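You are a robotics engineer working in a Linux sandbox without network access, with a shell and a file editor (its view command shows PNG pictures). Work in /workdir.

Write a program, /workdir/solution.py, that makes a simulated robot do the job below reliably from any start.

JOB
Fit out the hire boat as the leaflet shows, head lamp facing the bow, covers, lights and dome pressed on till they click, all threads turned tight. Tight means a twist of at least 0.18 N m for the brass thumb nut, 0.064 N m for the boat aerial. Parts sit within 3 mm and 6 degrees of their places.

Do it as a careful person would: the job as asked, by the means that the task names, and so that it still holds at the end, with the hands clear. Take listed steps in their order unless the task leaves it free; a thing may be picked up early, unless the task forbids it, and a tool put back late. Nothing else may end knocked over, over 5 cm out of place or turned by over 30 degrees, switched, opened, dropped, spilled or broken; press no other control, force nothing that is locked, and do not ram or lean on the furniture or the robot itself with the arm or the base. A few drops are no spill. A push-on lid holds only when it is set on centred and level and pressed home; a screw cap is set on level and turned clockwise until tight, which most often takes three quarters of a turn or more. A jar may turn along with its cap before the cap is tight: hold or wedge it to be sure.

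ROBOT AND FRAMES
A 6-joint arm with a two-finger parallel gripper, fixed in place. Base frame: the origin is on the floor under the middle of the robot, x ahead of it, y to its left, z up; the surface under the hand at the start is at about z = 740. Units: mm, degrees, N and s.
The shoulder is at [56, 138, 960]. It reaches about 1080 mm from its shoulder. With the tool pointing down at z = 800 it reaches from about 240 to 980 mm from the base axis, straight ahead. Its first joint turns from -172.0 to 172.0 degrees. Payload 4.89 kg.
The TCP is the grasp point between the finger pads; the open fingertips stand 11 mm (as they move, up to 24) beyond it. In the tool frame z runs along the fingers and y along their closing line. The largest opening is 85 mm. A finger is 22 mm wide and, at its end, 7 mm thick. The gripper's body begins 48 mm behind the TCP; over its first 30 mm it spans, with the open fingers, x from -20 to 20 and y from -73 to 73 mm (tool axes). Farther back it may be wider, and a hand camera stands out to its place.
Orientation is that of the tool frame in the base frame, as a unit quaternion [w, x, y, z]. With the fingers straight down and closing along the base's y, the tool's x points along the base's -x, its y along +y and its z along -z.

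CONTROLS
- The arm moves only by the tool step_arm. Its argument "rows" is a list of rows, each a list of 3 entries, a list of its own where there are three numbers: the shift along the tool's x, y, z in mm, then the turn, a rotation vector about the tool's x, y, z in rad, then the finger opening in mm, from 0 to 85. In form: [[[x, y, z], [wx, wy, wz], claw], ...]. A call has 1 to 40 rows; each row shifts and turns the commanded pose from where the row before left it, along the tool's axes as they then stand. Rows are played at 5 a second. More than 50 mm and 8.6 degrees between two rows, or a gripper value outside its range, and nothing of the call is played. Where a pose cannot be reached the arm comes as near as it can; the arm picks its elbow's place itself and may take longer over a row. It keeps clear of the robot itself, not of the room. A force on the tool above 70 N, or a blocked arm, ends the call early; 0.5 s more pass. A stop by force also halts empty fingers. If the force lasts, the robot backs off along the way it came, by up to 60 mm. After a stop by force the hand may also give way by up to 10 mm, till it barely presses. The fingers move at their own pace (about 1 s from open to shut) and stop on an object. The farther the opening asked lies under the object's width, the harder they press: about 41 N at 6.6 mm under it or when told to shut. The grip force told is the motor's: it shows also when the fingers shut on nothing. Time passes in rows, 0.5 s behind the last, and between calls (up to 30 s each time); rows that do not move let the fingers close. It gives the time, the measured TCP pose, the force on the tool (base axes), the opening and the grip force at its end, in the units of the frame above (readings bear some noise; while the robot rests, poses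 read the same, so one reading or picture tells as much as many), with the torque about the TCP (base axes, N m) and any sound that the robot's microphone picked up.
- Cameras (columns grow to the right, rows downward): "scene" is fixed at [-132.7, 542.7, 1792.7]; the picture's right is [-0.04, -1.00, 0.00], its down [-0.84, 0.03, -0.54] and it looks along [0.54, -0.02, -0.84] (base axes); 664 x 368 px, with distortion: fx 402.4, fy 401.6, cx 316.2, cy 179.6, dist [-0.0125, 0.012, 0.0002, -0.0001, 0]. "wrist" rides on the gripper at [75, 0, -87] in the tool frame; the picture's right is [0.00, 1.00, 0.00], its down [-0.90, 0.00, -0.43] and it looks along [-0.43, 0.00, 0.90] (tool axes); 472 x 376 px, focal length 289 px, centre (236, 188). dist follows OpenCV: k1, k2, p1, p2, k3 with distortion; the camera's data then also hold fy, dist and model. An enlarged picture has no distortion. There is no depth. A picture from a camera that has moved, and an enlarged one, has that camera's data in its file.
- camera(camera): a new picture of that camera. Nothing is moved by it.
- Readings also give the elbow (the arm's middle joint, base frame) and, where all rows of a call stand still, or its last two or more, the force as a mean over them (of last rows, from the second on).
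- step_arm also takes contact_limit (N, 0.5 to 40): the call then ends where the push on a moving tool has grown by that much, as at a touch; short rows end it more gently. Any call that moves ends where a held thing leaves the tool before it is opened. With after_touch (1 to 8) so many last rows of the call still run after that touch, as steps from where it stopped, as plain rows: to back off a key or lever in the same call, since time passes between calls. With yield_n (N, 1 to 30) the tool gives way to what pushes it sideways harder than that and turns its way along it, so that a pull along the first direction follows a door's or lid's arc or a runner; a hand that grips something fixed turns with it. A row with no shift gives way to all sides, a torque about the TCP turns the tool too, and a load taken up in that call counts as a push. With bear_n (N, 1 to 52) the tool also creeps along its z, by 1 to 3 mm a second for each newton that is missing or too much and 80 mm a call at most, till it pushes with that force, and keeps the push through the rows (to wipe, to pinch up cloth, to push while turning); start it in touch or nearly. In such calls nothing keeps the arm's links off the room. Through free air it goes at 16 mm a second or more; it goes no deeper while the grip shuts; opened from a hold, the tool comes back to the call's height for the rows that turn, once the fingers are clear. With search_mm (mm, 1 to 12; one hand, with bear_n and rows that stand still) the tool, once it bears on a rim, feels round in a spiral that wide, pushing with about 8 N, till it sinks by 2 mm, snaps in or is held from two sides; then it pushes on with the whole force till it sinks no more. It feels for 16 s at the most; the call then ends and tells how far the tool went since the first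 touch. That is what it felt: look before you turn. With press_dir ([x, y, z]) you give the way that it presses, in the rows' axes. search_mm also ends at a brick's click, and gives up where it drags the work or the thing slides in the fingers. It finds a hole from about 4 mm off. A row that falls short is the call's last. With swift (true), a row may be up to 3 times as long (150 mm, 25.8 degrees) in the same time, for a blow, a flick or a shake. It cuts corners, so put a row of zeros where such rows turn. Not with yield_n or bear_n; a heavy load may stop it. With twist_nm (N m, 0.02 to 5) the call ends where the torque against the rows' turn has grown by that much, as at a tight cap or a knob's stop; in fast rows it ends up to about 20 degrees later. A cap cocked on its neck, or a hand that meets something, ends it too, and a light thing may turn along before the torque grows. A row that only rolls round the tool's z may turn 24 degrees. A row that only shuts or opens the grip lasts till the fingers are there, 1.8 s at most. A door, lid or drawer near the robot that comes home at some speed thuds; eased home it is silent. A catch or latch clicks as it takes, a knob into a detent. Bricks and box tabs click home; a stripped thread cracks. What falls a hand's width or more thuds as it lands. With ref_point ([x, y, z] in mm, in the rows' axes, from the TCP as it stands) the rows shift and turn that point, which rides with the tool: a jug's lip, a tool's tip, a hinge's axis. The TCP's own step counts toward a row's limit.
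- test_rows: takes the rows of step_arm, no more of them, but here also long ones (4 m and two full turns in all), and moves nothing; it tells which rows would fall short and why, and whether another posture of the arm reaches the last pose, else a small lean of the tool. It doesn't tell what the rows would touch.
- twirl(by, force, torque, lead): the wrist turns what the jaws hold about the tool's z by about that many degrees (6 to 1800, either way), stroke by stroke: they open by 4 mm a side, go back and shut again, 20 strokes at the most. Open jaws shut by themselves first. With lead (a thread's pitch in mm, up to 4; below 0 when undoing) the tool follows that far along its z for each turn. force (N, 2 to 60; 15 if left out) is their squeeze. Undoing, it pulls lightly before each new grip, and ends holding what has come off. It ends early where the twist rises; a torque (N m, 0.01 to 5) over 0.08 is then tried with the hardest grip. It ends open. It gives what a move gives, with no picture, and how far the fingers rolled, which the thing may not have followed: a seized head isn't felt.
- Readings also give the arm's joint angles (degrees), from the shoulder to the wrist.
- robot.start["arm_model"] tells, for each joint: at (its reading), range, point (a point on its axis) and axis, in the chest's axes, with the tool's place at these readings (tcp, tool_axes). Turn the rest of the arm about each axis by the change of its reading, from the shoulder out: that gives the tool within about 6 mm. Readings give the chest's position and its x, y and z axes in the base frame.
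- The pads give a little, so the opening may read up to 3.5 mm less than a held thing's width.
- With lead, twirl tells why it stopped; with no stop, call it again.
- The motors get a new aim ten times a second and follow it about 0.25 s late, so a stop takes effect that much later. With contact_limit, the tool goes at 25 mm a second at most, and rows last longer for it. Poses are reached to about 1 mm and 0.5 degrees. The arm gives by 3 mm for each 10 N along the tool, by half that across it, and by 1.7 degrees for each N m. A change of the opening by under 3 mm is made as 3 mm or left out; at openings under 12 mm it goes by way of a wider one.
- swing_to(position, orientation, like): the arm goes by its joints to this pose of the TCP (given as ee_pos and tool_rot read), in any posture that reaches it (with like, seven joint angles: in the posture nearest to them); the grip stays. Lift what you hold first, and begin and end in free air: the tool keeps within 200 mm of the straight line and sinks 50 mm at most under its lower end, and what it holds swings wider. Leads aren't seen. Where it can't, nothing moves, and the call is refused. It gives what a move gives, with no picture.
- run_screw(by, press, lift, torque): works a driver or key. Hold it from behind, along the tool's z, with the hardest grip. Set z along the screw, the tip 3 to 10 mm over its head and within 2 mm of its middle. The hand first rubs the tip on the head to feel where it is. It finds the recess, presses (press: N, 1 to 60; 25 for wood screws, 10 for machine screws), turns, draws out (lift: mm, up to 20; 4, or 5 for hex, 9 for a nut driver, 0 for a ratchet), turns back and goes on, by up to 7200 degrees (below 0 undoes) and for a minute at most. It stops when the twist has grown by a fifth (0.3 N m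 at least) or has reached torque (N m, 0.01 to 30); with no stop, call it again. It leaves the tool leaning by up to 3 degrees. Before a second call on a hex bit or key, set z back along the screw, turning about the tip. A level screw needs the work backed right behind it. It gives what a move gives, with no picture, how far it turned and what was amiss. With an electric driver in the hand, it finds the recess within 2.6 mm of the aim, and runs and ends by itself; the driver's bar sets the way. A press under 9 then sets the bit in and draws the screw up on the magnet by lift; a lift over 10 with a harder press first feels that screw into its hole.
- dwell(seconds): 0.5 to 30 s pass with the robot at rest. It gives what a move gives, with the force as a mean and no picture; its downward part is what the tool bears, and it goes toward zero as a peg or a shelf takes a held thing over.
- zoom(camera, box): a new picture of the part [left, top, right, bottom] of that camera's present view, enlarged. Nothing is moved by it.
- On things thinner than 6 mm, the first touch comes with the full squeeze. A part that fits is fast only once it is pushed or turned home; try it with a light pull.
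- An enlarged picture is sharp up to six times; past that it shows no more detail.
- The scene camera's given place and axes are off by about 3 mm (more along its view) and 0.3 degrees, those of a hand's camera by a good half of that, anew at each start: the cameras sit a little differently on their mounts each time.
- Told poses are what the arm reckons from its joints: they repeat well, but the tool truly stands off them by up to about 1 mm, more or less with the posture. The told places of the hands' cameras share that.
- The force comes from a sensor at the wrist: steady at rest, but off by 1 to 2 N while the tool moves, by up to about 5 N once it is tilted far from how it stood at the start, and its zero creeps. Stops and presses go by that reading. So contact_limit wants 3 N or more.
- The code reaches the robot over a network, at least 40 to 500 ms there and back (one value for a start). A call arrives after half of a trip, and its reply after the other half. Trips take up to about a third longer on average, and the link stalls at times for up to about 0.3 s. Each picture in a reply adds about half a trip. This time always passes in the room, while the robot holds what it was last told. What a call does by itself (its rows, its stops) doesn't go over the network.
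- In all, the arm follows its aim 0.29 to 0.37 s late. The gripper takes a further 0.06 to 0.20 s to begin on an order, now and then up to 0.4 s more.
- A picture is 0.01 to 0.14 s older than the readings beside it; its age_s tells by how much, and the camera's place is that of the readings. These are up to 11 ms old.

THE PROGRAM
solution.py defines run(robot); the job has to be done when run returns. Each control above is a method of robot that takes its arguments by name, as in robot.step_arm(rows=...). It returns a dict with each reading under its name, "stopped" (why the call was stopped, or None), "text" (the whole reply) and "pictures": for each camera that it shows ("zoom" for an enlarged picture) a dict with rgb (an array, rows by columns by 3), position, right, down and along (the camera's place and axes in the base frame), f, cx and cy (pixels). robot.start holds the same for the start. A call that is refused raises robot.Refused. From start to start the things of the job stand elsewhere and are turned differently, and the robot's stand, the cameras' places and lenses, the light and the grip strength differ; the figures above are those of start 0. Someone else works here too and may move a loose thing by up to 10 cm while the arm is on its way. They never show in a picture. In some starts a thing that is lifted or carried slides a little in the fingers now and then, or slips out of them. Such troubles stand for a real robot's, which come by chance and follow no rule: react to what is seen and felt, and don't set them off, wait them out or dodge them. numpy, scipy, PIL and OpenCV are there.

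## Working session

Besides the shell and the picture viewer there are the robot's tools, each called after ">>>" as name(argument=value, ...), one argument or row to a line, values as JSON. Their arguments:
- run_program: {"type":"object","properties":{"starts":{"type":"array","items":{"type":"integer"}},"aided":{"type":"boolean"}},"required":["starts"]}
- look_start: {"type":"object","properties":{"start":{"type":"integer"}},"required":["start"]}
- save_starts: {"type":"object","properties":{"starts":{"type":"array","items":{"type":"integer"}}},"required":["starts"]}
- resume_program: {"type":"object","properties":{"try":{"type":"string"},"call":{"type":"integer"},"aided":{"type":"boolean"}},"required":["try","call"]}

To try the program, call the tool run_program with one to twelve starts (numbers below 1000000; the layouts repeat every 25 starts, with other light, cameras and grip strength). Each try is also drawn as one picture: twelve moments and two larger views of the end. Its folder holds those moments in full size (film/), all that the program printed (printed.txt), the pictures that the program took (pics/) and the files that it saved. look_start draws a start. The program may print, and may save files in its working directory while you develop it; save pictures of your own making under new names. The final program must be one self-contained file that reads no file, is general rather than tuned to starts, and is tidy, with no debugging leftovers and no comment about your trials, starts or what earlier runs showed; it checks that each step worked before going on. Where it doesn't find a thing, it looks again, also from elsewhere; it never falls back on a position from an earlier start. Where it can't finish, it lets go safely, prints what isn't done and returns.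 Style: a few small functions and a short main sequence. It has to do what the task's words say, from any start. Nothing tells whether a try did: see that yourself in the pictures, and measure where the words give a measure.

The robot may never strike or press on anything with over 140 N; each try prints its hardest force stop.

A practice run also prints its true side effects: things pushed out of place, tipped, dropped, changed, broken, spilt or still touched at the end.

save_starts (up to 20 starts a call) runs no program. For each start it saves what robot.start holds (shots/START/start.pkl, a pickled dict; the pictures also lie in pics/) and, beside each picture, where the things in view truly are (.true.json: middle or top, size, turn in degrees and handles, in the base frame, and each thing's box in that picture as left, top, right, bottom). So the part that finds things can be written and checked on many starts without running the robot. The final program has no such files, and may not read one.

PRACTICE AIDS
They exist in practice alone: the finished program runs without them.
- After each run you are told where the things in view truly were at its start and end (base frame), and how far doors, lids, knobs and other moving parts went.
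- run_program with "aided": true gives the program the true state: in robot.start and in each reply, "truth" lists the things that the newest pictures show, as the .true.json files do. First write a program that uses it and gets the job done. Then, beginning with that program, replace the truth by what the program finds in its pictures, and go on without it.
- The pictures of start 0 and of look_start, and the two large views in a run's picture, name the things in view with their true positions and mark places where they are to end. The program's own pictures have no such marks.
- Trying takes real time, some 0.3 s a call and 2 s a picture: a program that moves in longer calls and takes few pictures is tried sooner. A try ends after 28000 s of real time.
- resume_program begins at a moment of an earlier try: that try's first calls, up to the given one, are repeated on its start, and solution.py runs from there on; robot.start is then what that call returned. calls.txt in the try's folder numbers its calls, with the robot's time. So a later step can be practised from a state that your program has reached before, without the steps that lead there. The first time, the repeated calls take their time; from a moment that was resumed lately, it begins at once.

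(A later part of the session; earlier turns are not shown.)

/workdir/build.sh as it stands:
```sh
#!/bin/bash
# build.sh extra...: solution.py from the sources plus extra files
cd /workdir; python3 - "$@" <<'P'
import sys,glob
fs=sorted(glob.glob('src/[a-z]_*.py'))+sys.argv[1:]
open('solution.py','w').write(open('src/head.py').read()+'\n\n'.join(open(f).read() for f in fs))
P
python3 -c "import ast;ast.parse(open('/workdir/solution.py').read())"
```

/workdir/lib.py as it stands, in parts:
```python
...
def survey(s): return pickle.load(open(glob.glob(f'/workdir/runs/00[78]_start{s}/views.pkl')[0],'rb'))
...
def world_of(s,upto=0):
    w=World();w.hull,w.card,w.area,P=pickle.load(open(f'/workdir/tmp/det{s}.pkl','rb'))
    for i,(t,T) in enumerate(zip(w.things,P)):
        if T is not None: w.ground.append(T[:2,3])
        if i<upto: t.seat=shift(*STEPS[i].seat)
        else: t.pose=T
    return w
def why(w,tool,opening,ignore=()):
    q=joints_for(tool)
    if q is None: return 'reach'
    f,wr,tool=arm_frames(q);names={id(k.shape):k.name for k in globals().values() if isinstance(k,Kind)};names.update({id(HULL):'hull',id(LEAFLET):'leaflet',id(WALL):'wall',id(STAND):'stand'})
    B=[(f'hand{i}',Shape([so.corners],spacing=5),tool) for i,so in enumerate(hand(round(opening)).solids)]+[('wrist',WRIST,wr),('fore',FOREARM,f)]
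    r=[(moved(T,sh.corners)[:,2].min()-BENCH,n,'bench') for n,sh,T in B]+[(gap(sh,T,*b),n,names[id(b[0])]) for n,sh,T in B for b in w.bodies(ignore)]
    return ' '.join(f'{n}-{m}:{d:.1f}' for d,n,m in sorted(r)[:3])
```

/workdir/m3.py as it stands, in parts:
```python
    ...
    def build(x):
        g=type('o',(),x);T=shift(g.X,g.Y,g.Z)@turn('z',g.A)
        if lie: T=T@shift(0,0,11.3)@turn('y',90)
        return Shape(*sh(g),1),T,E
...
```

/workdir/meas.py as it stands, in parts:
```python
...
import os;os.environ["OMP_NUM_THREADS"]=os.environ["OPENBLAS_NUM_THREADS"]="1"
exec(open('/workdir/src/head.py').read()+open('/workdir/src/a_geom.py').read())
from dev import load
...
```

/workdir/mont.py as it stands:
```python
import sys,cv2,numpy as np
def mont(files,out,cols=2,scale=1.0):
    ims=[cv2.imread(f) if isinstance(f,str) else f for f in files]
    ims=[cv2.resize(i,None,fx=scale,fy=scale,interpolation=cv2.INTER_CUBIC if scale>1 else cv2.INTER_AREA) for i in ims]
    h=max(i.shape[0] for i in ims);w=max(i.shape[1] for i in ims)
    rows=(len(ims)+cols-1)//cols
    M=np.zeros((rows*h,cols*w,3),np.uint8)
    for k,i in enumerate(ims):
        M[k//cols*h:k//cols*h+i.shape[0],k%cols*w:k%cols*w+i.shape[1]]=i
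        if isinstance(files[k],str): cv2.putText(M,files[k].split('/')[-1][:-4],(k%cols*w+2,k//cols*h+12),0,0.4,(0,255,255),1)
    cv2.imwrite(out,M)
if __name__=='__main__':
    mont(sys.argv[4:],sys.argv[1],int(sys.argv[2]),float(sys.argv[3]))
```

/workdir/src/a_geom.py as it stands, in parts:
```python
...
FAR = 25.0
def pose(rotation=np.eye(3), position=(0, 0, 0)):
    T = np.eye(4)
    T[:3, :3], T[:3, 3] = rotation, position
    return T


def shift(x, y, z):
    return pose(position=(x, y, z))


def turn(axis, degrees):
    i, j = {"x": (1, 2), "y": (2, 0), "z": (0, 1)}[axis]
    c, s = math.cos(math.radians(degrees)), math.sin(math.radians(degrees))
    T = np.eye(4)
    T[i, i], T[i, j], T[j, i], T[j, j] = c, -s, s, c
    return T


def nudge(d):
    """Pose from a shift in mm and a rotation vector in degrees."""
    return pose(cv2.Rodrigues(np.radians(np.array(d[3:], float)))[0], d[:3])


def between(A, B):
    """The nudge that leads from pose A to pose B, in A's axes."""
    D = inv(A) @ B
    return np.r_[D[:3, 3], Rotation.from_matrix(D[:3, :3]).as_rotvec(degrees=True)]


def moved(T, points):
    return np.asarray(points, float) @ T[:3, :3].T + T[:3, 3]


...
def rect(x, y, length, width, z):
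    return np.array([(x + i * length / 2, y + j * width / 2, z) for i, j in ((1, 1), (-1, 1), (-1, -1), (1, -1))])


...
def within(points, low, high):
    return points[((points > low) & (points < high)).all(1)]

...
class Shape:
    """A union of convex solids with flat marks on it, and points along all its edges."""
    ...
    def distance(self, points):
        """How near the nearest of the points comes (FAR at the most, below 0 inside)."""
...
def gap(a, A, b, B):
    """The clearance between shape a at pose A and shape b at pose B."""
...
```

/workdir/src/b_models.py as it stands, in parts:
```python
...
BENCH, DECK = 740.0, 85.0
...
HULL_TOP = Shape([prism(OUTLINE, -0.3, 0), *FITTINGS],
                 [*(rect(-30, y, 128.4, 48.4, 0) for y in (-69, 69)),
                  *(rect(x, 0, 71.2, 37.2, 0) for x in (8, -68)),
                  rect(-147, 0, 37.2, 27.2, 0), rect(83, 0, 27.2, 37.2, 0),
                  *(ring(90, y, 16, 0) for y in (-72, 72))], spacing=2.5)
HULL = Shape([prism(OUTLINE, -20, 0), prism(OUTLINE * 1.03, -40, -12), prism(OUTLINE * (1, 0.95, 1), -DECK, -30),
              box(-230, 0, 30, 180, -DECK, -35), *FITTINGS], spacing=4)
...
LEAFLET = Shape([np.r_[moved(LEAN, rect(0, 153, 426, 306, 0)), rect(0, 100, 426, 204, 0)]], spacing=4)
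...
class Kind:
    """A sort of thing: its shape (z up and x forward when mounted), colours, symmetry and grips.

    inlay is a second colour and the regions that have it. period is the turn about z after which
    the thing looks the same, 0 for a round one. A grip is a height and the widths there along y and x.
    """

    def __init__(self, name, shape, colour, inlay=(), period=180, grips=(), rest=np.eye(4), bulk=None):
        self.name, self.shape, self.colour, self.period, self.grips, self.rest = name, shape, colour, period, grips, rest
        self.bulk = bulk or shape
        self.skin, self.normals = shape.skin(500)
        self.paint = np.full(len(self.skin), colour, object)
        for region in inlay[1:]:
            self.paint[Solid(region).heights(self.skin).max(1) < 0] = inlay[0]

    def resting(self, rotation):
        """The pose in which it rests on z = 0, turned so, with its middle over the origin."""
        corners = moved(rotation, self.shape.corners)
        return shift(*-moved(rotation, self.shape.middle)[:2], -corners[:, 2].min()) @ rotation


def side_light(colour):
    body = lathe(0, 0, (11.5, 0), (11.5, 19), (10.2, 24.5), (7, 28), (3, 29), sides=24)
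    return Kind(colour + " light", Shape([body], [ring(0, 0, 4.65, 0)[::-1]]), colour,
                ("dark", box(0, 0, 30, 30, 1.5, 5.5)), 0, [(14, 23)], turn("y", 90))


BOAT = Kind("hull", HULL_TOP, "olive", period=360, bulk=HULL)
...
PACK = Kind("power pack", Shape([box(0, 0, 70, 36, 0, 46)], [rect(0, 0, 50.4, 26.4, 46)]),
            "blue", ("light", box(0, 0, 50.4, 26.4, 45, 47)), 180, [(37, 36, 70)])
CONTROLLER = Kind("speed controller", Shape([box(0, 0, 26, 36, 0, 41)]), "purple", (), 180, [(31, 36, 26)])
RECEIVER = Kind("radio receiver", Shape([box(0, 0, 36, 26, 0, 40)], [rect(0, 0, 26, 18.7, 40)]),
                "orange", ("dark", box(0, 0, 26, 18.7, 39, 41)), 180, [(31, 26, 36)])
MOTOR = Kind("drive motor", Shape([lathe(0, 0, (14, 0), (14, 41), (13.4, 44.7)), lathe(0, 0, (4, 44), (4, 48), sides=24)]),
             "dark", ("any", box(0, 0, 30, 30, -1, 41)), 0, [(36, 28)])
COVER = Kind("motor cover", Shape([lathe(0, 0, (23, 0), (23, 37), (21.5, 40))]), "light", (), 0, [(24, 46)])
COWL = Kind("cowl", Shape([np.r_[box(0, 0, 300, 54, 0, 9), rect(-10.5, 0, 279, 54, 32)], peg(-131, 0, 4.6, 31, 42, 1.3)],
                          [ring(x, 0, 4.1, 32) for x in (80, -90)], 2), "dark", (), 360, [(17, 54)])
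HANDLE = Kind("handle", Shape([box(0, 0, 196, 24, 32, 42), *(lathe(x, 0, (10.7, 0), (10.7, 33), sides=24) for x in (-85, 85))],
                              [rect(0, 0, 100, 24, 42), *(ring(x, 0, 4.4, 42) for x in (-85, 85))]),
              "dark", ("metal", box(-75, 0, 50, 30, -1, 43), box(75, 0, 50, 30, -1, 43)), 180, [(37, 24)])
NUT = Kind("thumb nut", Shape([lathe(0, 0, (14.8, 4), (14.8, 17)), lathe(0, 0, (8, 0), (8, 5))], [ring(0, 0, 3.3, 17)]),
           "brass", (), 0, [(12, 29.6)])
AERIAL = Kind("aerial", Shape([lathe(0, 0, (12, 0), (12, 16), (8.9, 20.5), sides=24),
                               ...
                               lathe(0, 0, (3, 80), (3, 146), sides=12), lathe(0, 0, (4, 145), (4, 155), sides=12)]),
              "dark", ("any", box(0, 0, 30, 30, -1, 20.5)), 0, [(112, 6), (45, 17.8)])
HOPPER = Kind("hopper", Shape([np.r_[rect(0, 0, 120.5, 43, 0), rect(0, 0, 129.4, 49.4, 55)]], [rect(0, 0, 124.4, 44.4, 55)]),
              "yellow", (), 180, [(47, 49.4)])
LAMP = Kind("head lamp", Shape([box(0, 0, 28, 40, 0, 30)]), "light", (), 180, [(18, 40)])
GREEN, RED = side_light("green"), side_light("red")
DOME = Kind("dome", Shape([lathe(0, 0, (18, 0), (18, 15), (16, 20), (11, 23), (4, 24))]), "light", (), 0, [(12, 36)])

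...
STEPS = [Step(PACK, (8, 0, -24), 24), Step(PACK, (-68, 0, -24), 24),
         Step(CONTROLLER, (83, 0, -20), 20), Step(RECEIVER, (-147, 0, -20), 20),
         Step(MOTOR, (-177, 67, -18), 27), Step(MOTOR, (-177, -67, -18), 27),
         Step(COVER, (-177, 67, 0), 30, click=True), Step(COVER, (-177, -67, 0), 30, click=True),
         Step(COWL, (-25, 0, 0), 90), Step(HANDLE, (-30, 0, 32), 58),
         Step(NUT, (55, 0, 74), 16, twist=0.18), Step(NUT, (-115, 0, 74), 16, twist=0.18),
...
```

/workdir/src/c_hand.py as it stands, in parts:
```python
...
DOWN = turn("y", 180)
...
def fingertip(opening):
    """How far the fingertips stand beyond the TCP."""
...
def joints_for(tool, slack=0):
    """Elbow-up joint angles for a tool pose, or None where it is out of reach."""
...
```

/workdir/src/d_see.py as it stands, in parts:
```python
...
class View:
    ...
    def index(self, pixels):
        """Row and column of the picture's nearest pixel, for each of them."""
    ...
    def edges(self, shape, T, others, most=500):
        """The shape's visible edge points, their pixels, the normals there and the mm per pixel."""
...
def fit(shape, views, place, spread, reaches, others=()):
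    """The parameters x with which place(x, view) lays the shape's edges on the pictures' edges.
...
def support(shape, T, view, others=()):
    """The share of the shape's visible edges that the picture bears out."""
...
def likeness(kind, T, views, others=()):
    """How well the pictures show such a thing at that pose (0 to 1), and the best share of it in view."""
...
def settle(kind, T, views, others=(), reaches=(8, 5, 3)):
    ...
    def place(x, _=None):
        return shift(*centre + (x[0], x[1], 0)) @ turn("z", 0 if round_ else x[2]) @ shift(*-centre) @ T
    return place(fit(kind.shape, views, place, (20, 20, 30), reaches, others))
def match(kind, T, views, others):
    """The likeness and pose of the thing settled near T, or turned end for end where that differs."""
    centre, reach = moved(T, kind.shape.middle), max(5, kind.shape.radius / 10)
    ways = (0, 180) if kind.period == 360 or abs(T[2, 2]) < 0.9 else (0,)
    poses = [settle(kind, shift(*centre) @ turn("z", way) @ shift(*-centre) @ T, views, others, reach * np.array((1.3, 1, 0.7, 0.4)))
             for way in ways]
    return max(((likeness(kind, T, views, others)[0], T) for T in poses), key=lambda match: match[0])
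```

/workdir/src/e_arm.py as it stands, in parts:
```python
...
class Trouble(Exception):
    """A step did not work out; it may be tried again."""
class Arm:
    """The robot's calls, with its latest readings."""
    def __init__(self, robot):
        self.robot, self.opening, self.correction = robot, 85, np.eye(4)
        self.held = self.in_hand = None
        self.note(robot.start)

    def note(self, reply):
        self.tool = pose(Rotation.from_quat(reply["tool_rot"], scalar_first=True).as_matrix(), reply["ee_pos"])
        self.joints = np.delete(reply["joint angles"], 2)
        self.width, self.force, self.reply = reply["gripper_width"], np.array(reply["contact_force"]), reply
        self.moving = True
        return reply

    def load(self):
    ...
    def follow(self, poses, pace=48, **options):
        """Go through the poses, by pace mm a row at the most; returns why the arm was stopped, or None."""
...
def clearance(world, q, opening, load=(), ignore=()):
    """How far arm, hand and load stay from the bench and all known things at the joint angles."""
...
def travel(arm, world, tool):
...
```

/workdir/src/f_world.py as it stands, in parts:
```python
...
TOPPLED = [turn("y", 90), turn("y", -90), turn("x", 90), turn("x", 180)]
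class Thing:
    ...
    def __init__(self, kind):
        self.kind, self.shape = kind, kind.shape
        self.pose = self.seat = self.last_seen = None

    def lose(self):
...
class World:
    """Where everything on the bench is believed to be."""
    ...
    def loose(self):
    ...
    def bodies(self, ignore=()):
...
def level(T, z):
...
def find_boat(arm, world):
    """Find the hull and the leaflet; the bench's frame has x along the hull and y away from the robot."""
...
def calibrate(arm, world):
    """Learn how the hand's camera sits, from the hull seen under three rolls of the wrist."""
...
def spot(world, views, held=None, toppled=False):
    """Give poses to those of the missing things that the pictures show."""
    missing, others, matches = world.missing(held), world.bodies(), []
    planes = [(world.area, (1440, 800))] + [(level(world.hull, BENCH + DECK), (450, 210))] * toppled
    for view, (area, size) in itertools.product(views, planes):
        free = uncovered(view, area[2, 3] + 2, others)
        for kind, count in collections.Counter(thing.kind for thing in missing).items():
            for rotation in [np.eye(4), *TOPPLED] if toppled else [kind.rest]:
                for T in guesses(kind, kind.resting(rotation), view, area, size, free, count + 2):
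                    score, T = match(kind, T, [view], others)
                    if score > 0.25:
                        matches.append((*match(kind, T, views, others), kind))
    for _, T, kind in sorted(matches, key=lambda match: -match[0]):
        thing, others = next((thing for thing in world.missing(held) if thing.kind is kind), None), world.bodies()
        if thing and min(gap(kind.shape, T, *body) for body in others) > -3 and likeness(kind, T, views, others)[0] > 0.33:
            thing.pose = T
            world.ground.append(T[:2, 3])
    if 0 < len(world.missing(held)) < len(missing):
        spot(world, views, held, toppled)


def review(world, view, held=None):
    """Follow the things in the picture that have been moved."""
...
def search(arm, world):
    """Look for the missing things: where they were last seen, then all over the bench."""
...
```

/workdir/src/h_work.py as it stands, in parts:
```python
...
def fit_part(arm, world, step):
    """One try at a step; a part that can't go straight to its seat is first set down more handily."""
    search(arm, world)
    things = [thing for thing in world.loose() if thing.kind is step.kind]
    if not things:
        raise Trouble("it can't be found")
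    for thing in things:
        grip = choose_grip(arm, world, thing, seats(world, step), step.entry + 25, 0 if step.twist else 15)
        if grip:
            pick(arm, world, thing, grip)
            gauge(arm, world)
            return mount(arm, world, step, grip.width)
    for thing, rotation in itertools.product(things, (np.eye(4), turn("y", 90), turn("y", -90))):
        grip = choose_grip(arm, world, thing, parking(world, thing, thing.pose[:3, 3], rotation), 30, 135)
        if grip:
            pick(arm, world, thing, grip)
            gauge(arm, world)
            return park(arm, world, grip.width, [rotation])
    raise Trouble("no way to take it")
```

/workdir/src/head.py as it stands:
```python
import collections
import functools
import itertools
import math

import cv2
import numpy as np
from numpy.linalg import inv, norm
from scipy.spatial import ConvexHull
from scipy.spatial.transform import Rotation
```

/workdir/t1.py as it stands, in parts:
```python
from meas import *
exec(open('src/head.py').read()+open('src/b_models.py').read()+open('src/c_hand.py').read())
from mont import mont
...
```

View /workdir/tmp/a.png

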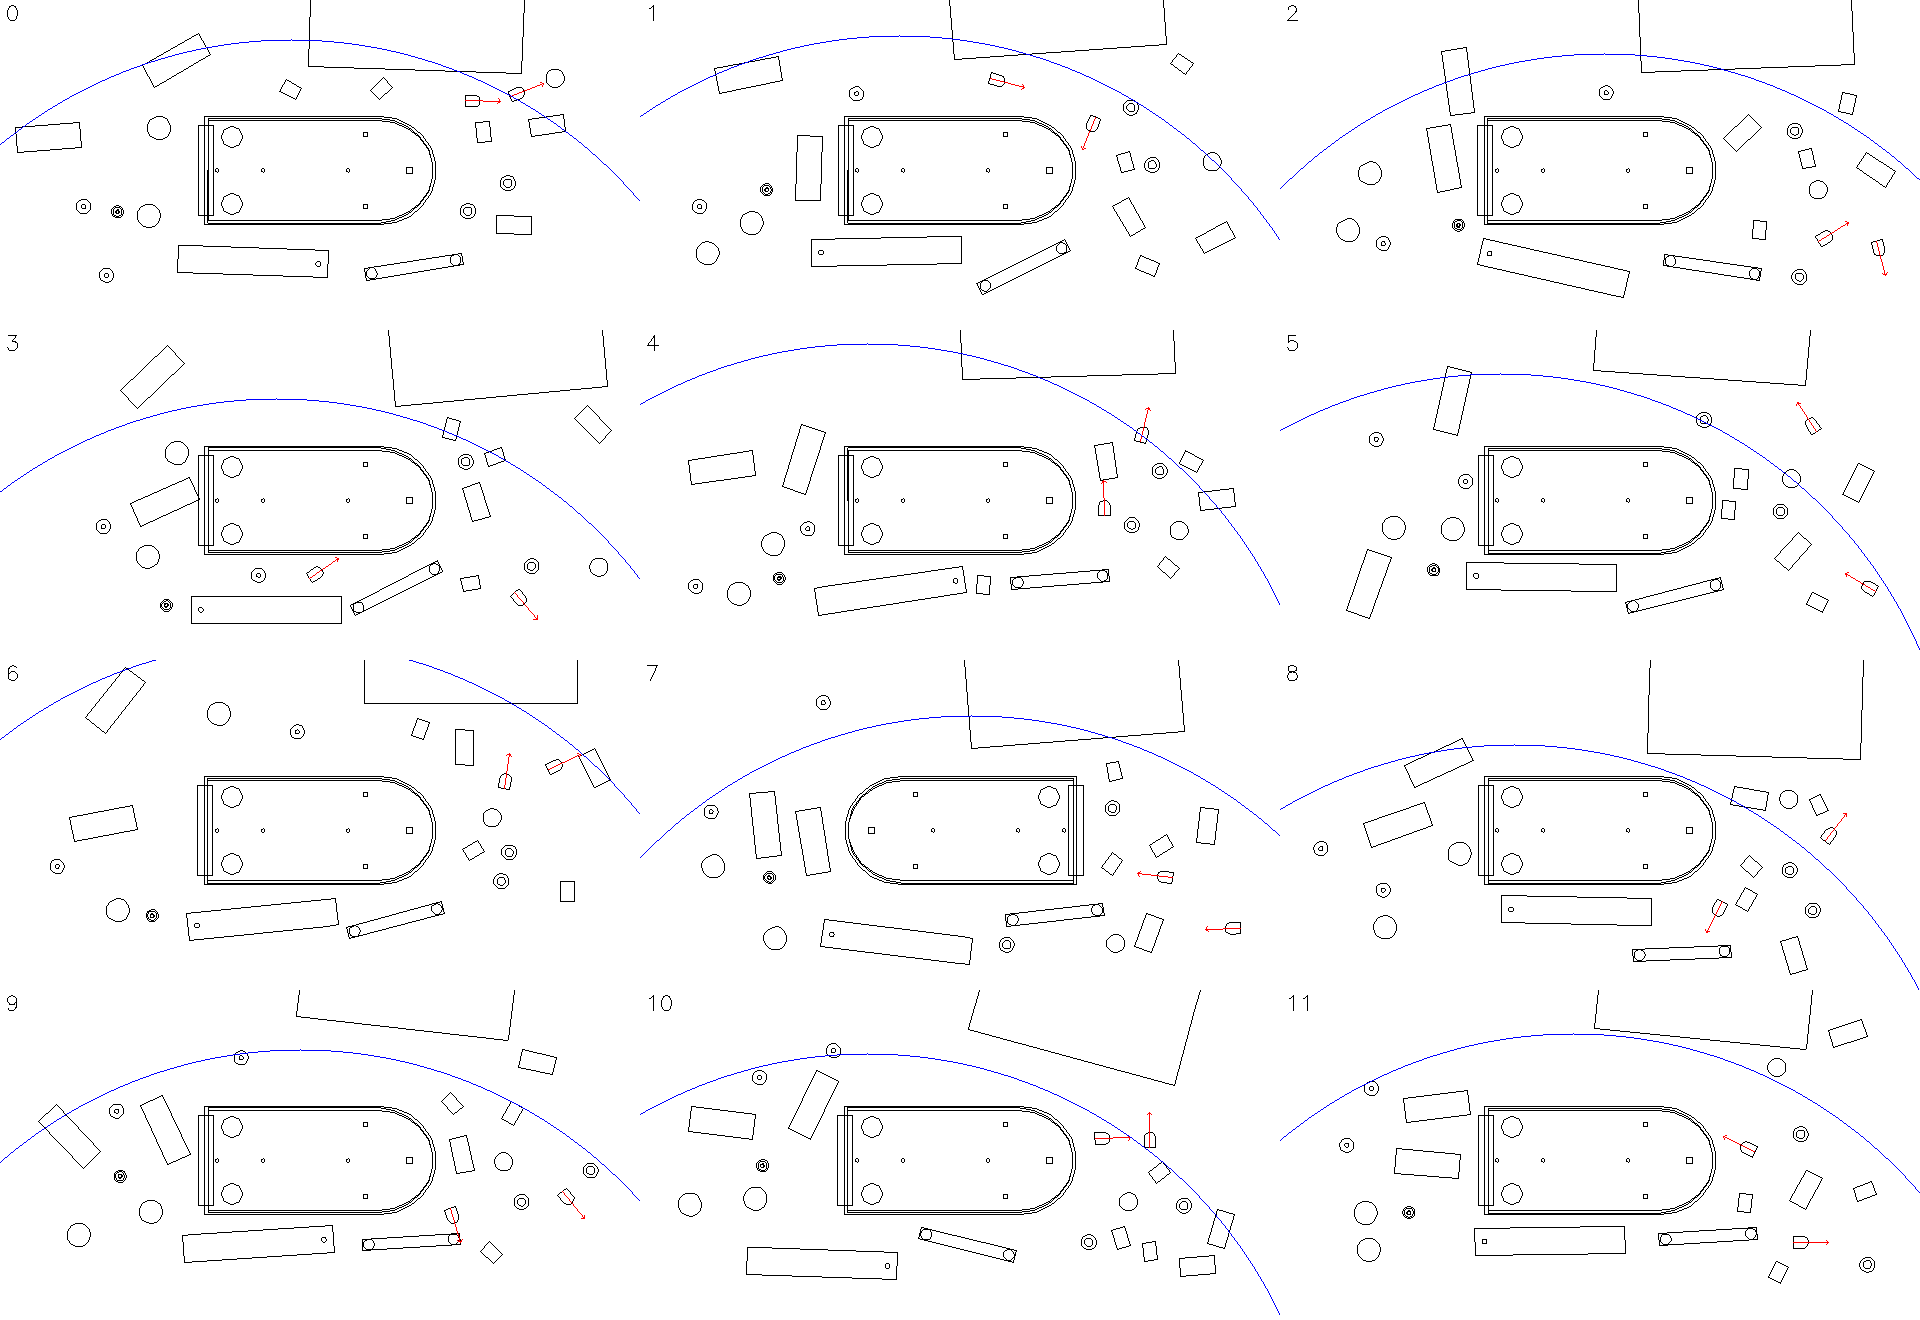

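```bash
cd /workdir; python3 - <<'E'
s=open('src/b_models.py').read()
s=s.replace("A grip is a height and the widths there along y and x.","A hold is a point, the width there and the bearing\n    of the fingers' closing line from y. bulk is the room that it takes, where that isn't its shape.")
s=s.replace("grips=(), rest","holds=(), rest").replace("self.grips, self.rest = name, shape, colour, period, grips, rest","self.holds, self.rest = name, shape, colour, period, holds, rest")
for a,b in {"[(14, 23)]":"[((0, 0, 14), 23, 0)]",
"[(37, 36, 70)]":"\n            [*(((x, 0, 37), 36, 0) for x in (0, -18, 18)), ((0, 0, 37), 70, 90)]",
"[(31, 36, 26)]":"\n                  [((0, 0, 31), 36, 0), ((0, 0, 31), 26, 90)]",
"[(31, 26, 36)]":"[((0, 0, 31), 26, 0), ((0, 0, 31), 36, 90)]",
"[(36, 28)]":"[((0, 0, 36), 28, 0)]","[(24, 46)]":"[((0, 0, 24), 46, 0)]",
"[(17, 54)]":"[((x, 0, 19), 54, 0) for x in (-5, -25, 15)]","[(37, 24)]":"\n              [((x, 0, 37), 24, 0) for x in (0, -25, 25)]",
"[(12, 29.6)]":"[((0, 0, 12), 29.6, 0)]","[(112, 6), (45, 17.8)]":"[((0, 0, 112), 6, 0), ((0, 0, 45), 17.8, 0)]",
"[(47, 49.4)])":"[*(((0, y, 47), 2.5, 0) for y in (-23, 23)), ((0, 0, 47), 49.4, 0),\n                                  *(((x, 0, 47), 2.5, 90) for x in (-63, 63))],\n              bulk=Shape([*(np.r_[rect(0, 20.3 * n, 120.5, 2.5, 0), rect(0, 23.5 * n, 129.4, 2.5, 55)] for n in (-1, 1)),\n                          *(np.r_[rect(59 * n, 0, 2.5, 43, 0), rect(63.5 * n, 0, 2.5, 49.4, 55)] for n in (-1, 1))]))",
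"[(18, 40)]":"[((0, 0, 18), 40, 0)]","[(12, 36)]":"[((0, 0, 12), 36, 0)]"}.items():
    assert a in s,a; s=s.replace(a,b)
s=s.replace(", \n",",\n")
open('src/b_models.py','w').write(s)
s=open('src/f_world.py').read()
s=s.replace("self.kind, self.shape = kind, kind.shape","self.kind, self.shape = kind, kind.bulk").replace("world.ground.append(T[:2, 3])","world.ground.append(moved(T, kind.shape.corners)[:, :2])")
open('src/f_world.py','w').write(s)
s=open('lib.py').read()
s=s.replace("w.ground.append(T[:2,3])","w.ground.append(moved(T,t.shape.corners)[:,:2])").replace("names={id(k.shape):k.name","names={id(k.bulk):k.name")
open('lib.py','w').write(s)
s=open('src/a_geom.py').read()
s=s.replace('''def moved(T, points):''','''def about(point, rotation):
    return shift(*point) @ rotation @ shift(*-np.asarray(point))


def moved(T, points):''')
open('src/a_geom.py','w').write(s)
s=open('src/d_see.py').read()
s=s.replace('''shift(*centre + (x[0], x[1], 0)) @ turn("z", 0 if round_ else x[2]) @ shift(*-centre) @ T''','''shift(x[0], x[1], 0) @ about(centre, turn("z", 0 if round_ else x[2])) @ T''').replace('''shift(*centre) @ turn("z", way) @ shift(*-centre) @ T''','''about(centre, turn("z", way)) @ T''')
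open('src/d_see.py','w').write(s)
E
cat > src/g_plan.py <<'E'
# ---------------------------------------------------------------- choosing grips

STAND_OFF = 100
MOST_LEAN = 62

# tool is the hand's pose in the thing's frame once the pads lie flat on it, entry its pose before they close.
Grip = collections.namedtuple("Grip", "cost tool entry width tilt")


@functools.lru_cache(None)
def grips(kind):
    """The ways to hold such a thing."""
    found = []
    for rank, (point, width, side) in enumerate(kind.holds):
        for bearing, tilt, depth in itertools.product(range(side, 360, 180 if kind.period else 15),
                                                      range(-135, 136, 15), (13, 10, 7, 4, 0)):
            tool = shift(*point) @ turn("z", bearing) @ turn("y", tilt) @ DOWN @ shift(0, 0, depth - fingertip(width))
            found.append(Grip(13 - depth + 2 * rank, tool, tool, width, abs(tilt)))
    return found


def skewed(thing, grip):
    """That grip with the hand turned off square, so that the thing has to give way as the fingers close."""
    pads, upright = shift(0, 0, fingertip(grip.width) - 6), thing.pose[2, 2] > 0.9
    tool = thing.pose @ grip.tool
    limit = 0 if upright and not thing.kind.period else 90 if thing.shape.radius < 25 else 30
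    turns = [(yaw, about(moved(tool @ pads, (0, 0, 0)), turn("z", yaw)) @ tool) for yaw in range(-limit, limit + 1, 15)]
    turns += [(2 * roll, tool @ pads @ turn("x", roll) @ inv(pads)) for roll in (-21, -14, -7, 7, 14, 21)]
    return [grip._replace(cost=grip.cost + abs(angle) / 2, entry=inv(thing.pose) @ T) for angle, T in turns]


def span(kind, grip):
    """The opening at which the pads first touch the thing."""
    if grip.width < 5 or np.allclose(grip.entry, grip.tool):
        return grip.width + 0.4 * norm(between(grip.tool, grip.entry)[3:])
    points = moved(inv(grip.entry), np.r_[kind.shape.sparse, kind.skin])
    return 2 * abs(within(points, (-13, -60, -60), (13, 60, fingertip(grip.width) + 2))[:, 1]).max(initial=grip.width / 2)


def crowding(world, tools, opening, load=(), ignore=()):
    """A cost that grows as the robot comes near things at these tool poses, endless where it can't be there."""
    nearest = FAR
    for tool in tools:
        q = joints_for(tool)
        nearest = -FAR if q is None else min(nearest, clearance(world, q, opening, load, ignore))
        if nearest < 1.5:
            return math.inf
    return max(0, 5 - nearest) ** 2 + max(0, 10 - nearest) / 5


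def cheapest(options, extra):
    """Of (cost, option) pairs the one that costs least with its extra cost added."""
    best = math.inf, None
    for cost, option in sorted(options, key=lambda pair: pair[0]):
        if cost + 2 > best[0]:
            break
        cost += extra(option)
        if cost < best[0]:
            best = cost, option
    return best


def lean(tool):
    return math.degrees(math.acos(np.clip(-tool[2, 2], -1, 1)))


def square(tool):
    """Whether the fingers come from above and close along a level line."""
    return lean(tool) < MOST_LEAN and abs(tool[2, 1]) < 0.15


def backed(tool, *distances):
    return [tool @ shift(0, 0, -distance) for distance in distances]


def lifted(tool, *heights):
    return [shift(0, 0, height) @ tool for height in heights]


def released(width):
    return min(85, max(width + 8, 14))


def placing(world, thing, in_hand, width, targets, hover):
    """The cost and the best of the (cost, pose) targets for setting down a thing that is held so."""
    def extra(target):
        tool = target @ inv(in_hand)
        cost = crowding(world, backed(tool, 0, 20, 50, 80), released(width), ignore=[thing])
        if cost < math.inf:
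            cost = max(cost, crowding(world, [tool], width, ignore=[thing]),
                       crowding(world, lifted(tool, hover), width, [(thing.shape, in_hand)], [thing]))
        return cost
    options = []
    for cost, target in targets:
        q = joints_for(target @ inv(in_hand)) if lean(target @ inv(in_hand)) < MOST_LEAN else None
        if q is not None:
            options.append((cost + abs(q[5]) / 60, target))
    return cheapest(options, extra)


def opening_for(world, thing, grip):
    """The cost and the opening with which the hand can come in for that grip."""
    tool = thing.pose @ grip.entry
    closed = crowding(world, lifted(tool, 0, 20), grip.width, ignore=[thing])
    options = [(cost, min(85, max(14, span(thing.kind, grip) + play)))
               for cost, play in ((0, 20), (2, 12), (4, 7)) if closed < math.inf]
    return cheapest(options, lambda opening: max(closed, crowding(world, backed(tool, 0, 20, 50, STAND_OFF), opening)))


def choose_grip(arm, world, thing, choices, targets, hover):
    """The best of the grips by which the thing can be taken and set down at one of the targets, or None."""
    options, placings = [], {}
    for grip in choices:
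        q = joints_for(thing.pose @ grip.entry)
        if q is not None:
            options.append((grip.cost + lean(thing.pose @ grip.entry) / 2 + abs(q[5] - arm.joints[5]) / 50, grip))

    def extra(grip):
        key = (grip.tool if thing.kind.period else grip.tool[2]).round(1).tobytes()
        cost = opening_for(world, thing, grip)[0] if placings.get(key, 0) < math.inf else math.inf
        if cost < math.inf and key not in placings:
            placings[key] = placing(world, thing, inv(grip.tool), grip.width, targets, hover)[0]
        return cost + placings.get(key, 0)
    return cheapest(options, extra)[1]


def seats(world, step):
    """The poses in which the step's part may be mounted."""
    return [(0, world.hull @ shift(*step.seat) @ turn("z", yaw)) for yaw in range(0, 360, step.kind.period or 15)]


def handy(world, thing, T):
    """Whether the thing has room at that pose and can be taken again: from above, or slanting to be stood up."""
    if min(gap(thing.shape, T, *body) for body in world.bodies([thing])) < 14:
        return False
    tilt = 0 if T[2, 2] > 0.9 else 45 if T[2, 2] > -0.9 else 135
    choices = [grip for grip in grips(thing.kind) if grip.tilt == tilt and square(T @ grip.tool)]
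    return any(crowding(world, backed(T @ grip.tool, 0, 40, STAND_OFF), grip.width + 16, ignore=[thing]) < 4
               for grip in choices[4::5][::len(choices) // 30 + 1])


def parking(world, thing, near, rotation):
    """Handy (cost, pose) targets on the bench, among the places where things are known to have stood."""
    outlines = [moved(T, shape.corners)[:, :2] for shape, T in ((HULL, world.hull), (LEAFLET, world.card))]
    ground = ConvexHull(np.vstack([*outlines, *world.ground])).equations
    rest, targets = thing.kind.resting(pose(rotation[:3, :3])), []
    places = np.r_[near[:2], BENCH] + np.array([(x, y, 0) for x in range(-600, 601, 30) for y in range(-600, 601, 30)])
    reach = norm(places[:, :2] - (60, 0), axis=1)
    places = places[((places[:, :2] @ ground[:, :2].T + ground[:, 2]).max(1) < -5) & (reach > 330) & (reach < 850)]
    for place in sorted(places, key=lambda place: norm(place - near)):
        if len(targets) < 40 and min(shape.distance(moved(inv(T), [place + (0, 0, 30)])) for shape, T in world.bodies([thing])) >= FAR:
            poses = [(norm(place[:2] - near[:2]) / 30 + abs(yaw) / 60, shift(*place) @ turn("z", yaw) @ rest) for yaw in range(-180, 180, 30)]
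            if thing.kind.period == 0 and rest[2, 2] > 0.9:
                targets += poses * handy(world, thing, poses[0][1])
            else:
                targets += [(cost, T) for cost, T in poses if handy(world, thing, T)]
    return targets


def plan(arm, world, step):
    """A part for the step, a grip, and the rotation to park it with (None where it can go straight to its seat)."""
    things = [thing for thing in world.loose() if thing.kind is step.kind]
    for thing in things:
        choices = [grip for grip in grips(step.kind) if grip.tilt <= (0 if step.twist else 15) and square(thing.pose @ grip.tool)]
        grip = choose_grip(arm, world, thing, choices, seats(world, step), step.entry + 25)
        if grip:
            return thing, grip, None
    for thing in things:
        choices = [grip for grip in grips(step.kind) if square(thing.pose @ grip.tool)]
        righting = [] if thing.pose[2, 2] > 0.9 else [np.eye(4)] if thing.pose[2, 2] > -0.9 else TOPPLED[:2]
        for rotation in [*righting, thing.pose]:
            options = [option for grip in choices for option in skewed(thing, grip)] if rotation is thing.pose else choices
            grip = choose_grip(arm, world, thing, options, parking(world, thing, thing.pose[:3, 3], rotation), 30)
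            if grip:
                return thing, grip, rotation
    raise Trouble("there is no way to take it" if things else "it can't be found")
E
cat > p1.py <<'E'
from lib import *
class A: joints=np.zeros(6)
for s in map(int,sys.argv[1:]):
    w=world_of(s);out=[]
    for st in STEPS:
        for n in range(5):
            t0=time.time()
            try: t,g,rot=plan(A,w,st)
            except Trouble as e:
                out.append(f'{st.kind.name} NONE {time.time()-t0:.0f}s');t=next((t for t in w.loose() if t.kind is st.kind),None);break
            c,o=opening_for(w,t,g)
            if rot is not None or g.tilt or c>3 or time.time()-t0>3: out.append(f'{t.kind.name[-6:]}{"" if rot is None else " H" if rot is t.pose else " U"} t{g.tilt} sk{norm(between(g.tool,g.entry)[3:]):.0f} o{o-g.width:.0f}/{c:.0f} {time.time()-t0:.0f}s')
            if rot is None: break
            T=placing(w,t,inv(g.tool),g.width,parking(w,t,t.pose[:3,3],rot),30)[1];out[-1]+=f' d{norm(T[:2,3]-t.pose[:2,3]):.0f}';t.pose=T
        if t: t.pose=None;t.seat=shift(*st.seat)
    print(s,'|'.join(out),flush=True)
E
(timeout 550 python3 p1.py 0 1 2 4 5 6 > tmp/o1.txt 2>&1 &  timeout 550 python3 p1.py 3 11 7 8 9 10 > tmp/o2.txt 2>&1; wait); cat tmp/o1.txt tmp/o2.txt
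```

```text
0 cowl t0 sk0 o12/4 0s| light H t90 sk0 o20/1 2s d36| light U t60 sk0 o20/1 1s d0| light H t105 sk0 o20/1 3s d63| light U t60 sk0 o20/1 1s d0|dome H t15 sk7 o22/1 2s d150
1 ceiver H t30 sk0 o20/0 0s d182|cowl H t0 sk14 o16/10 7s d30| light H t90 sk0 o20/1 2s d14| light U t60 sk0 o20/1 1s d30| light H t90 sk0 o20/1 7s d71| light U t60 sk0 o20/1 2s d30
2 d lamp H t0 sk7 o24/1 1s d108| light U t60 sk0 o20/1 1s d0| light H t90 sk0 o20/1 1s d15| light U t60 sk0 o20/1 1s d0
4 r pack t15 sk0 o20/0 1s|roller t0 sk0 o12/6 1s|cowl t0 sk0 o12/6 1s|d lamp t15 sk0 o20/1 0s| light H t105 sk0 o20/1 4s d62| light U t60 sk0 o20/1 1s d0| light H t90 sk7 o20/1 3s d15| light U t60 sk0 o20/1 1s d0
5 r pack t15 sk0 o20/0 0s|ceiver H t0 sk0 o12/3 1s d30|ceiver t0 sk0 o7/8 1s|cowl H t0 sk21 o11/14 11s d42|mb nut H t15 sk0 o20/1 13s d212| light H t120 sk45 o31/1 2s d237| light U t60 sk0 o20/1 1s d0| light U t60 sk0 o20/1 0s d67|dome t15 sk0 o20/1 4s
6 cowl t15 sk0 o12/4 0s| light H t105 sk0 o20/1 3s d14| light U t60 sk0 o20/1 1s d0| light H t90 sk0 o20/1 1s d14| light U t60 sk0 o20/1 1s d0
3 r pack H t45 sk0 o15/1 1s d240|ceiver t15 sk0 o20/0 1s|hopper t15 sk0 o20/1 0s|d lamp H t0 sk7 o24/1 2s d85| light U t60 sk0 o20/1 1s d0| light H t105 sk30 o30/1 6s d46| light U t60 sk0 o20/1 1s d0
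11 r pack H t30 sk21 o19/16 2s d258|cowl H t0 sk14 o11/9 7s d30|cowl t0 sk0 o12/3 0s| light H t90 sk0 o20/1 2s d56| light U t60 sk0 o20/9 1s d0| light U t60 sk0 o20/1 1s d0|dome t15 sk0 o20/1 2s
7  motor t15 sk0 o20/0 0s| light U t60 sk0 o20/1 1s d0| light U t60 sk0 o20/1 1s d30
8 r pack t15 sk0 o20/0 1s|ceiver H t30 sk0 o20/0 1s d180|cowl H t0 sk14 o11/9 7s d30|aerial NONE 0s| light H t105 sk0 o20/1 2s d123| light U t60 sk0 o20/1 1s d0| light U t60 sk0 o20/1 1s d0|dome t15 sk0 o20/1 1s
9 r pack t0 sk0 o7/10 1s|r pack H t30 sk0 o15/1 1s d180| motor t15 sk0 o20/0 3s|cowl H t0 sk14 o17/5 5s d30| light U t60 sk0 o20/1 1s d0| light U t60 sk0 o20/1 1s d0
10  motor t15 sk0 o20/0 2s| light H t105 sk0 o20/1 2s d104| light U t60 sk0 o20/1 1s d0| light t0 sk0 o12/5 1s| light H t90 sk0 o20/1 2s d58| light U t60 sk0 o20/1 1s d0
```

```bash
cd /workdir; python3 - <<'E'
s=open('src/g_plan.py').read()
s=s.replace('''def square(tool):''','''def slant(tool):
    """The cost of holding the hand at that lean."""
    return lean(tool) / 3 + lean(tool) ** 2 / 100


def square(tool):''').replace("cost + abs(q[5]) / 60, target","cost + slant(target @ inv(in_hand)) / 2 + abs(q[5]) / 60, target").replace("grip.cost + lean(thing.pose @ grip.entry) / 2 +","grip.cost + slant(thing.pose @ grip.entry) +")
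open('src/g_plan.py','w').write(s)
s=open('src/e_arm.py').read()
s=s.replace("self.held = self.in_hand = None","self.held = self.in_hand = self.held_width = None")
open('src/e_arm.py','w').write(s)
E
cat > src/h_work.py <<'E'
# ---------------------------------------------------------------- handling

def sighting(arm, kind, T):
    """An enlarged picture of a thing that is expected at that pose."""
    return arm.look(moved(T, kind.shape.middle), kind.shape.radius * 1.15 + 8)


def confirm(arm, world, thing):
    """Check from here that the thing and its neighbours are where they were seen, and sharpen its pose."""
    missing = world.missing()
    review(world, arm.look())
    if any(other not in missing for other in world.missing()):
        raise Trouble("something has been moved")
    score, thing.pose = match(thing.kind, thing.pose, [sighting(arm, thing.kind, thing.pose)], world.bodies([thing]))
    if score < 0.3:
        thing.lose()
        raise Trouble("it isn't where it was seen")


def pick(arm, world, thing, grip):
    """Take the thing by that grip and lift it."""
    planned, arm.opening = thing.pose, opening_for(world, thing, grip)[1]
    travel(arm, world, *backed(planned @ grip.entry, STAND_OFF))
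    confirm(arm, world, thing)
    above, tool, opening = arm.tool, thing.pose @ grip.entry, opening_for(world, thing, grip)[1]
    if opening is None or abs(between(above @ shift(0, 0, STAND_OFF), tool)).max() > 20:
        raise Trouble("it lies otherwise than planned for")
    arm.opening = opening
    clear = min(STAND_OFF, fingertip(opening) + 12 - moved(inv(grip.entry), thing.shape.corners)[:, 2].min())
    if arm.follow(backed(tool, clear), pace=25) or arm.follow([tool], pace=4, contact_limit=5):
        arm.follow([*backed(arm.tool, clear), above], pace=25)
        raise Trouble("the fingers met something")
    arm.follow([tool])
    arm.grip(0)
    if not grip.width - 4.5 < arm.width < span(thing.kind, grip) + 2:
        arm.grip(opening)
        arm.follow([above], pace=25)
        raise Trouble("the fingers did not close on it")
    arm.held, arm.held_width = thing, min(arm.width, grip.width)
    thing.lose()
    arm.follow([[T for T in lifted(arm.tool, 0, 10, 20, 40, 60) if joints_for(T, 3) is not None][-1]], pace=10)
    gauge(arm, [inv(grip.tool), inv(grip.entry)])


def gauge(arm, likely):
    """Measure in a picture how the thing sits in the fingers, starting from the likely poses."""
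    kind, pads, fits = arm.held.kind, shift(0, 0, fingertip(arm.width) - 8), []
    view = sighting(arm, kind, arm.tool @ likely[0])
    for start in likely if arm.width > arm.held_width - 3 else ():
        x = fit(kind.shape, [view], lambda x, _: view.tool @ pads @ nudge(x) @ inv(pads) @ start,
                (4, 0.7, 3, 1, 5, 0.7), (4, 3, 2, 1.5, 1))
        fits.append((support(kind.shape, view.tool @ pads @ nudge(x) @ inv(pads) @ start, view), pads @ nudge(x) @ inv(pads) @ start))
    score, arm.in_hand = max([(0.3, None), *fits], key=lambda pair: pair[0])
    if arm.in_hand is None:
        arm.held.last_seen, arm.held = np.r_[arm.tool[:2, 3], BENCH], None
        raise Trouble("it slipped out of the fingers")
    return view


def relocate(arm, world):
    """Fit the hull anew to a picture from here, which takes out the arm's own errors."""
    view, hull = arm.look(), level(world.hull, BENCH + DECK)
    others = world.bodies([BOAT]) + [(shape, view.tool @ T) for shape, T in arm.load()]
    x = fit(HULL_TOP, [view], lambda x, _: hull @ nudge(x), (3, 3, 1, 0.2, 0.2, 1), (5, 3, 2, 1.5), others)
    world.hull = hull @ nudge(x)
    if support(HULL_TOP, world.hull, view, others) < 0.4:
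        raise Trouble("the hull isn't where it was seen")
    return view


def let_go(arm, width):
    arm.held = None
    arm.grip(released(width))
    arm.follow(backed(arm.tool, 25), pace=10)
    arm.follow(backed(arm.tool, 55))


def park(arm, world, width, rotation):
    """Set the held thing down on the bench, turned like that."""
    thing = arm.held
    target = placing(world, thing, arm.in_hand, width, parking(world, thing, thing.last_seen, rotation), 30)[1]
    if target is None:
        raise Trouble("there is no place to set it down")
    travel(arm, world, *lifted(target @ inv(arm.in_hand), 30))
    gauge(arm, [arm.in_hand])
    tool = target @ inv(arm.in_hand)
    arm.follow(lifted(tool, 6), pace=10)
    arm.follow(lifted(tool, -4), pace=1, contact_limit=3)
    thing.pose = target
    let_go(arm, width)


def align(arm, world, seat, height):
    """Bring the held part to that height over its seat; returns the tool's pose with the part seated."""
    for _ in range(4):
        gauge(arm, [arm.in_hand])
        relocate(arm, world)
        tool = world.hull @ seat @ inv(arm.in_hand)
        error = between(arm.tool @ arm.in_hand, shift(0, 0, height) @ world.hull @ seat)
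        arm.follow(lifted(tool, height), pace=10)
        if norm(error[:2]) < 0.5 and abs(error[2]) < 3 and norm(error[3:]) < 0.7:
            break
    return tool


def insert(arm, step, tool):
    arm.follow(lifted(tool, -12), pace=2, contact_limit=5)
    if step.click:
        arm.follow([arm.tool] * 10, bear_n=45)
    if step.twist:
        for _ in range(3):
            arm.note(arm.robot.twirl(by=720, force=20, torque=step.twist * 1.4, lead=1.0))
            if "twist" in arm.reply["text"] or arm.reply["stopped"]:
                break


def mount(arm, world, step, width):
    thing = arm.held
    target = placing(world, thing, arm.in_hand, width, seats(world, step), step.entry + 25)[1]
    if target is None:
        return park(arm, world, width, np.eye(4))
    seat = inv(world.hull) @ target
    travel(arm, world, *lifted(target @ inv(arm.in_hand), step.entry + 25))
    insert(arm, step, align(arm, world, seat, step.entry + 6))
    thing.seat = seat
    let_go(arm, width)
    return True


def do_step(arm, world, step):
    for _ in range(4):
        try:
            search(arm, world)
            thing, grip, rotation = plan(arm, world, step)
            pick(arm, world, thing, grip)
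            if rotation is not None:
                park(arm, world, grip.width, rotation)
            elif mount(arm, world, step, grip.width):
                return
        except Trouble as trouble:
            print(f"{step.kind.name}: {trouble}")
            if arm.held:
                raise
    raise Trouble("too many tries")


def run(robot):
    arm, world = Arm(robot), World()
    find_boat(arm, world)
    calibrate(arm, world)
    survey(arm, world)
    for step in STEPS:
        do_step(arm, world, step)
E
cat > dbg.py <<'E'
# development only: logging, overlays, checkpoints
import pickle,time,traceback,os
np.set_printoptions(precision=1,suppress=True,linewidth=200)
LOG=open('log.txt','w',buffering=1);N=[0];T0=time.time();CUR={}
def log(*a): print(f'[{N[0]}]',*a,file=LOG)
STD=('clock','ee_pos','tool_rot','contact_force','torque:','gripper_','joint','elbow','chest')
class Spy:
    def __init__(s,r): s.r=r;s.start=r.start;s.Refused=r.Refused
    def __getattr__(s,n):
        def f(**k):
            N[0]+=1;rep=getattr(s.r,n)(**k);CUR['clock']=rep.get('clock')
            if n in('camera','zoom'): return rep
            o={a:b for a,b in k.items() if a!='rows'};ex=[l for l in rep['text'].split('\n') if not l.startswith(STD) and l.strip()]
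            if (o and n!='dwell') or ex or rep['stopped']:
                z=f"dz={rep['ee_pos'][2]-CUR['tool'][2,3]:.1f}" if CUR.get('tool') is not None else ''
                log('   ',n,o,z,'F',rep['contact_force'],'M',rep['torque'],'w',rep['gripper_width'],'|',rep['stopped'],'|',' / '.join(ex)[:400])
            return rep
        return f
def overlay(name,v,items):
    im=np.ascontiguousarray(v.rgb[...,::-1]).astype(np.uint8)
    for sh,T,oth in items:
        for a in v.edges(sh,T,oth,700)[1].round().astype(int): im[a[1],a[0]]=(255,255,0)
    os.makedirs('ov',exist_ok=True);cv2.imwrite(f'ov/{N[0]:04d}_{name}.png',im)
def wrapf(name,after=None,before=None):
    f=globals()[name]
    def g(*a,**k):
        b=before(*a,**k) if before else None
        try: r=f(*a,**k)
        except Trouble as e:
            if name!='do_step': log(' !!',name,e)
            raise
        if after: after(r,b,*a,**k)
        return r
    globals()[name]=g
_look=Arm.look
def look(s,*a,**k): CUR['view']=_look(s,*a,**k);return CUR['view']
Arm.look=look
def a_gauge(r,b,arm,likely):
    v=CUR['view'];k=arm.held.kind
    log('  gauge',between(likely[0],arm.in_hand),f'sup {support(k.shape,v.tool@arm.in_hand,v):.2f} w {arm.width}');overlay('hand',v,[(k.shape,v.tool@arm.in_hand,())])
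wrapf('gauge',a_gauge)
def a_rel(r,b,arm,world,*a):
    v=CUR['view'];o=world.bodies([BOAT])+[(s,v.tool@T) for s,T in arm.load()]
    log('  hull',between(b,world.hull),f'sup {support(HULL_TOP,world.hull,v,o):.2f}');overlay('hull',v,[(HULL_TOP,world.hull,o)])
wrapf('relocate',a_rel,lambda arm,world,*a:world.hull)
def a_conf(r,b,arm,world,t):
    v=CUR['view'];log('  confirm',between(b,t.pose),f'like {likeness(t.kind,t.pose,[v],world.bodies([t]))[0]:.2f}');overlay('see',v,[(t.kind.shape,t.pose,())])
wrapf('confirm',a_conf,lambda arm,world,t:t.pose)
def a_plan(r,b,arm,world,step):
    t,g,rot=r;CUR['tool']=None;log(f'{t.kind.name} at',t.pose[:3,3],'mount' if rot is None else 'haul' if rot is t.pose else 'right',f'tilt {g.tilt} cost {g.cost} skew {norm(between(g.tool,g.entry)[3:]):.0f} clock {CUR.get("clock")} real {time.time()-T0:.0f}')
wrapf('plan',a_plan)
wrapf('insert',None,lambda arm,step,tool,*a:CUR.update(tool=tool))
wrapf('survey',lambda r,b,arm,world:log('survey missing',[t.kind.name for t in world.missing()]))
wrapf('pick');wrapf('travel')
def save(arm,world,step):
    os.makedirs('ck',exist_ok=True);i=STEPS.index(step)
    pickle.dump((arm.correction,arm.opening,world.hull,world.card,world.area,world.ground,[(t.pose,t.seat,t.last_seen) for t in world.things]),open(f'ck/{i}.pkl','wb'));log('== step',i,'begins after call',N[0])
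wrapf('do_step',None,save)
_run=run
def run(robot):
    robot=Spy(robot)
    try:
        if RESUME:
            arm,world=Arm(robot),World()
            arm.correction,arm.opening,world.hull,world.card,world.area,world.ground,P=pickle.load(open(f'/workdir/runs/{RESUME[0]}/ck/{RESUME[1]}.pkl','rb'))
            for t,p in zip(world.things,P): t.pose,t.seat,t.last_seen=p
            N[0]=RESUME[2]
            for step in STEPS[RESUME[1]:LAST]: do_step(arm,world,step)
        else:
            del STEPS_END[:]
            _run(robot)
    except Exception: log(traceback.format_exc()[-1500:]);print('EXC')
    log('end clock',CUR.get('clock'),'real',time.time()-T0)
STEPS_END=[]
_do=do_step
def do_step(arm,world,step):
    if STEPS.index(step)<LAST: return _do(arm,world,step)
E
cat > mk.sh <<'E'
#!/bin/bash
# mk.sh [last] [try step]: development build
cd /workdir; L=${1:-99}; R=None
if [ -n "$2" ]; then C=$(grep "== step $3 begins" runs/$2/log.txt | sed 's/.*call //'); R="('$2',$3,$C)"; echo "resume $2 call $C"; fi
echo "RESUME=$R;LAST=$L" > tmp/cfg.py; ./build.sh dbg.py tmp/cfg.py
E
chmod +x mk.sh; ./mk.sh 8
```

```text
(no output)
```

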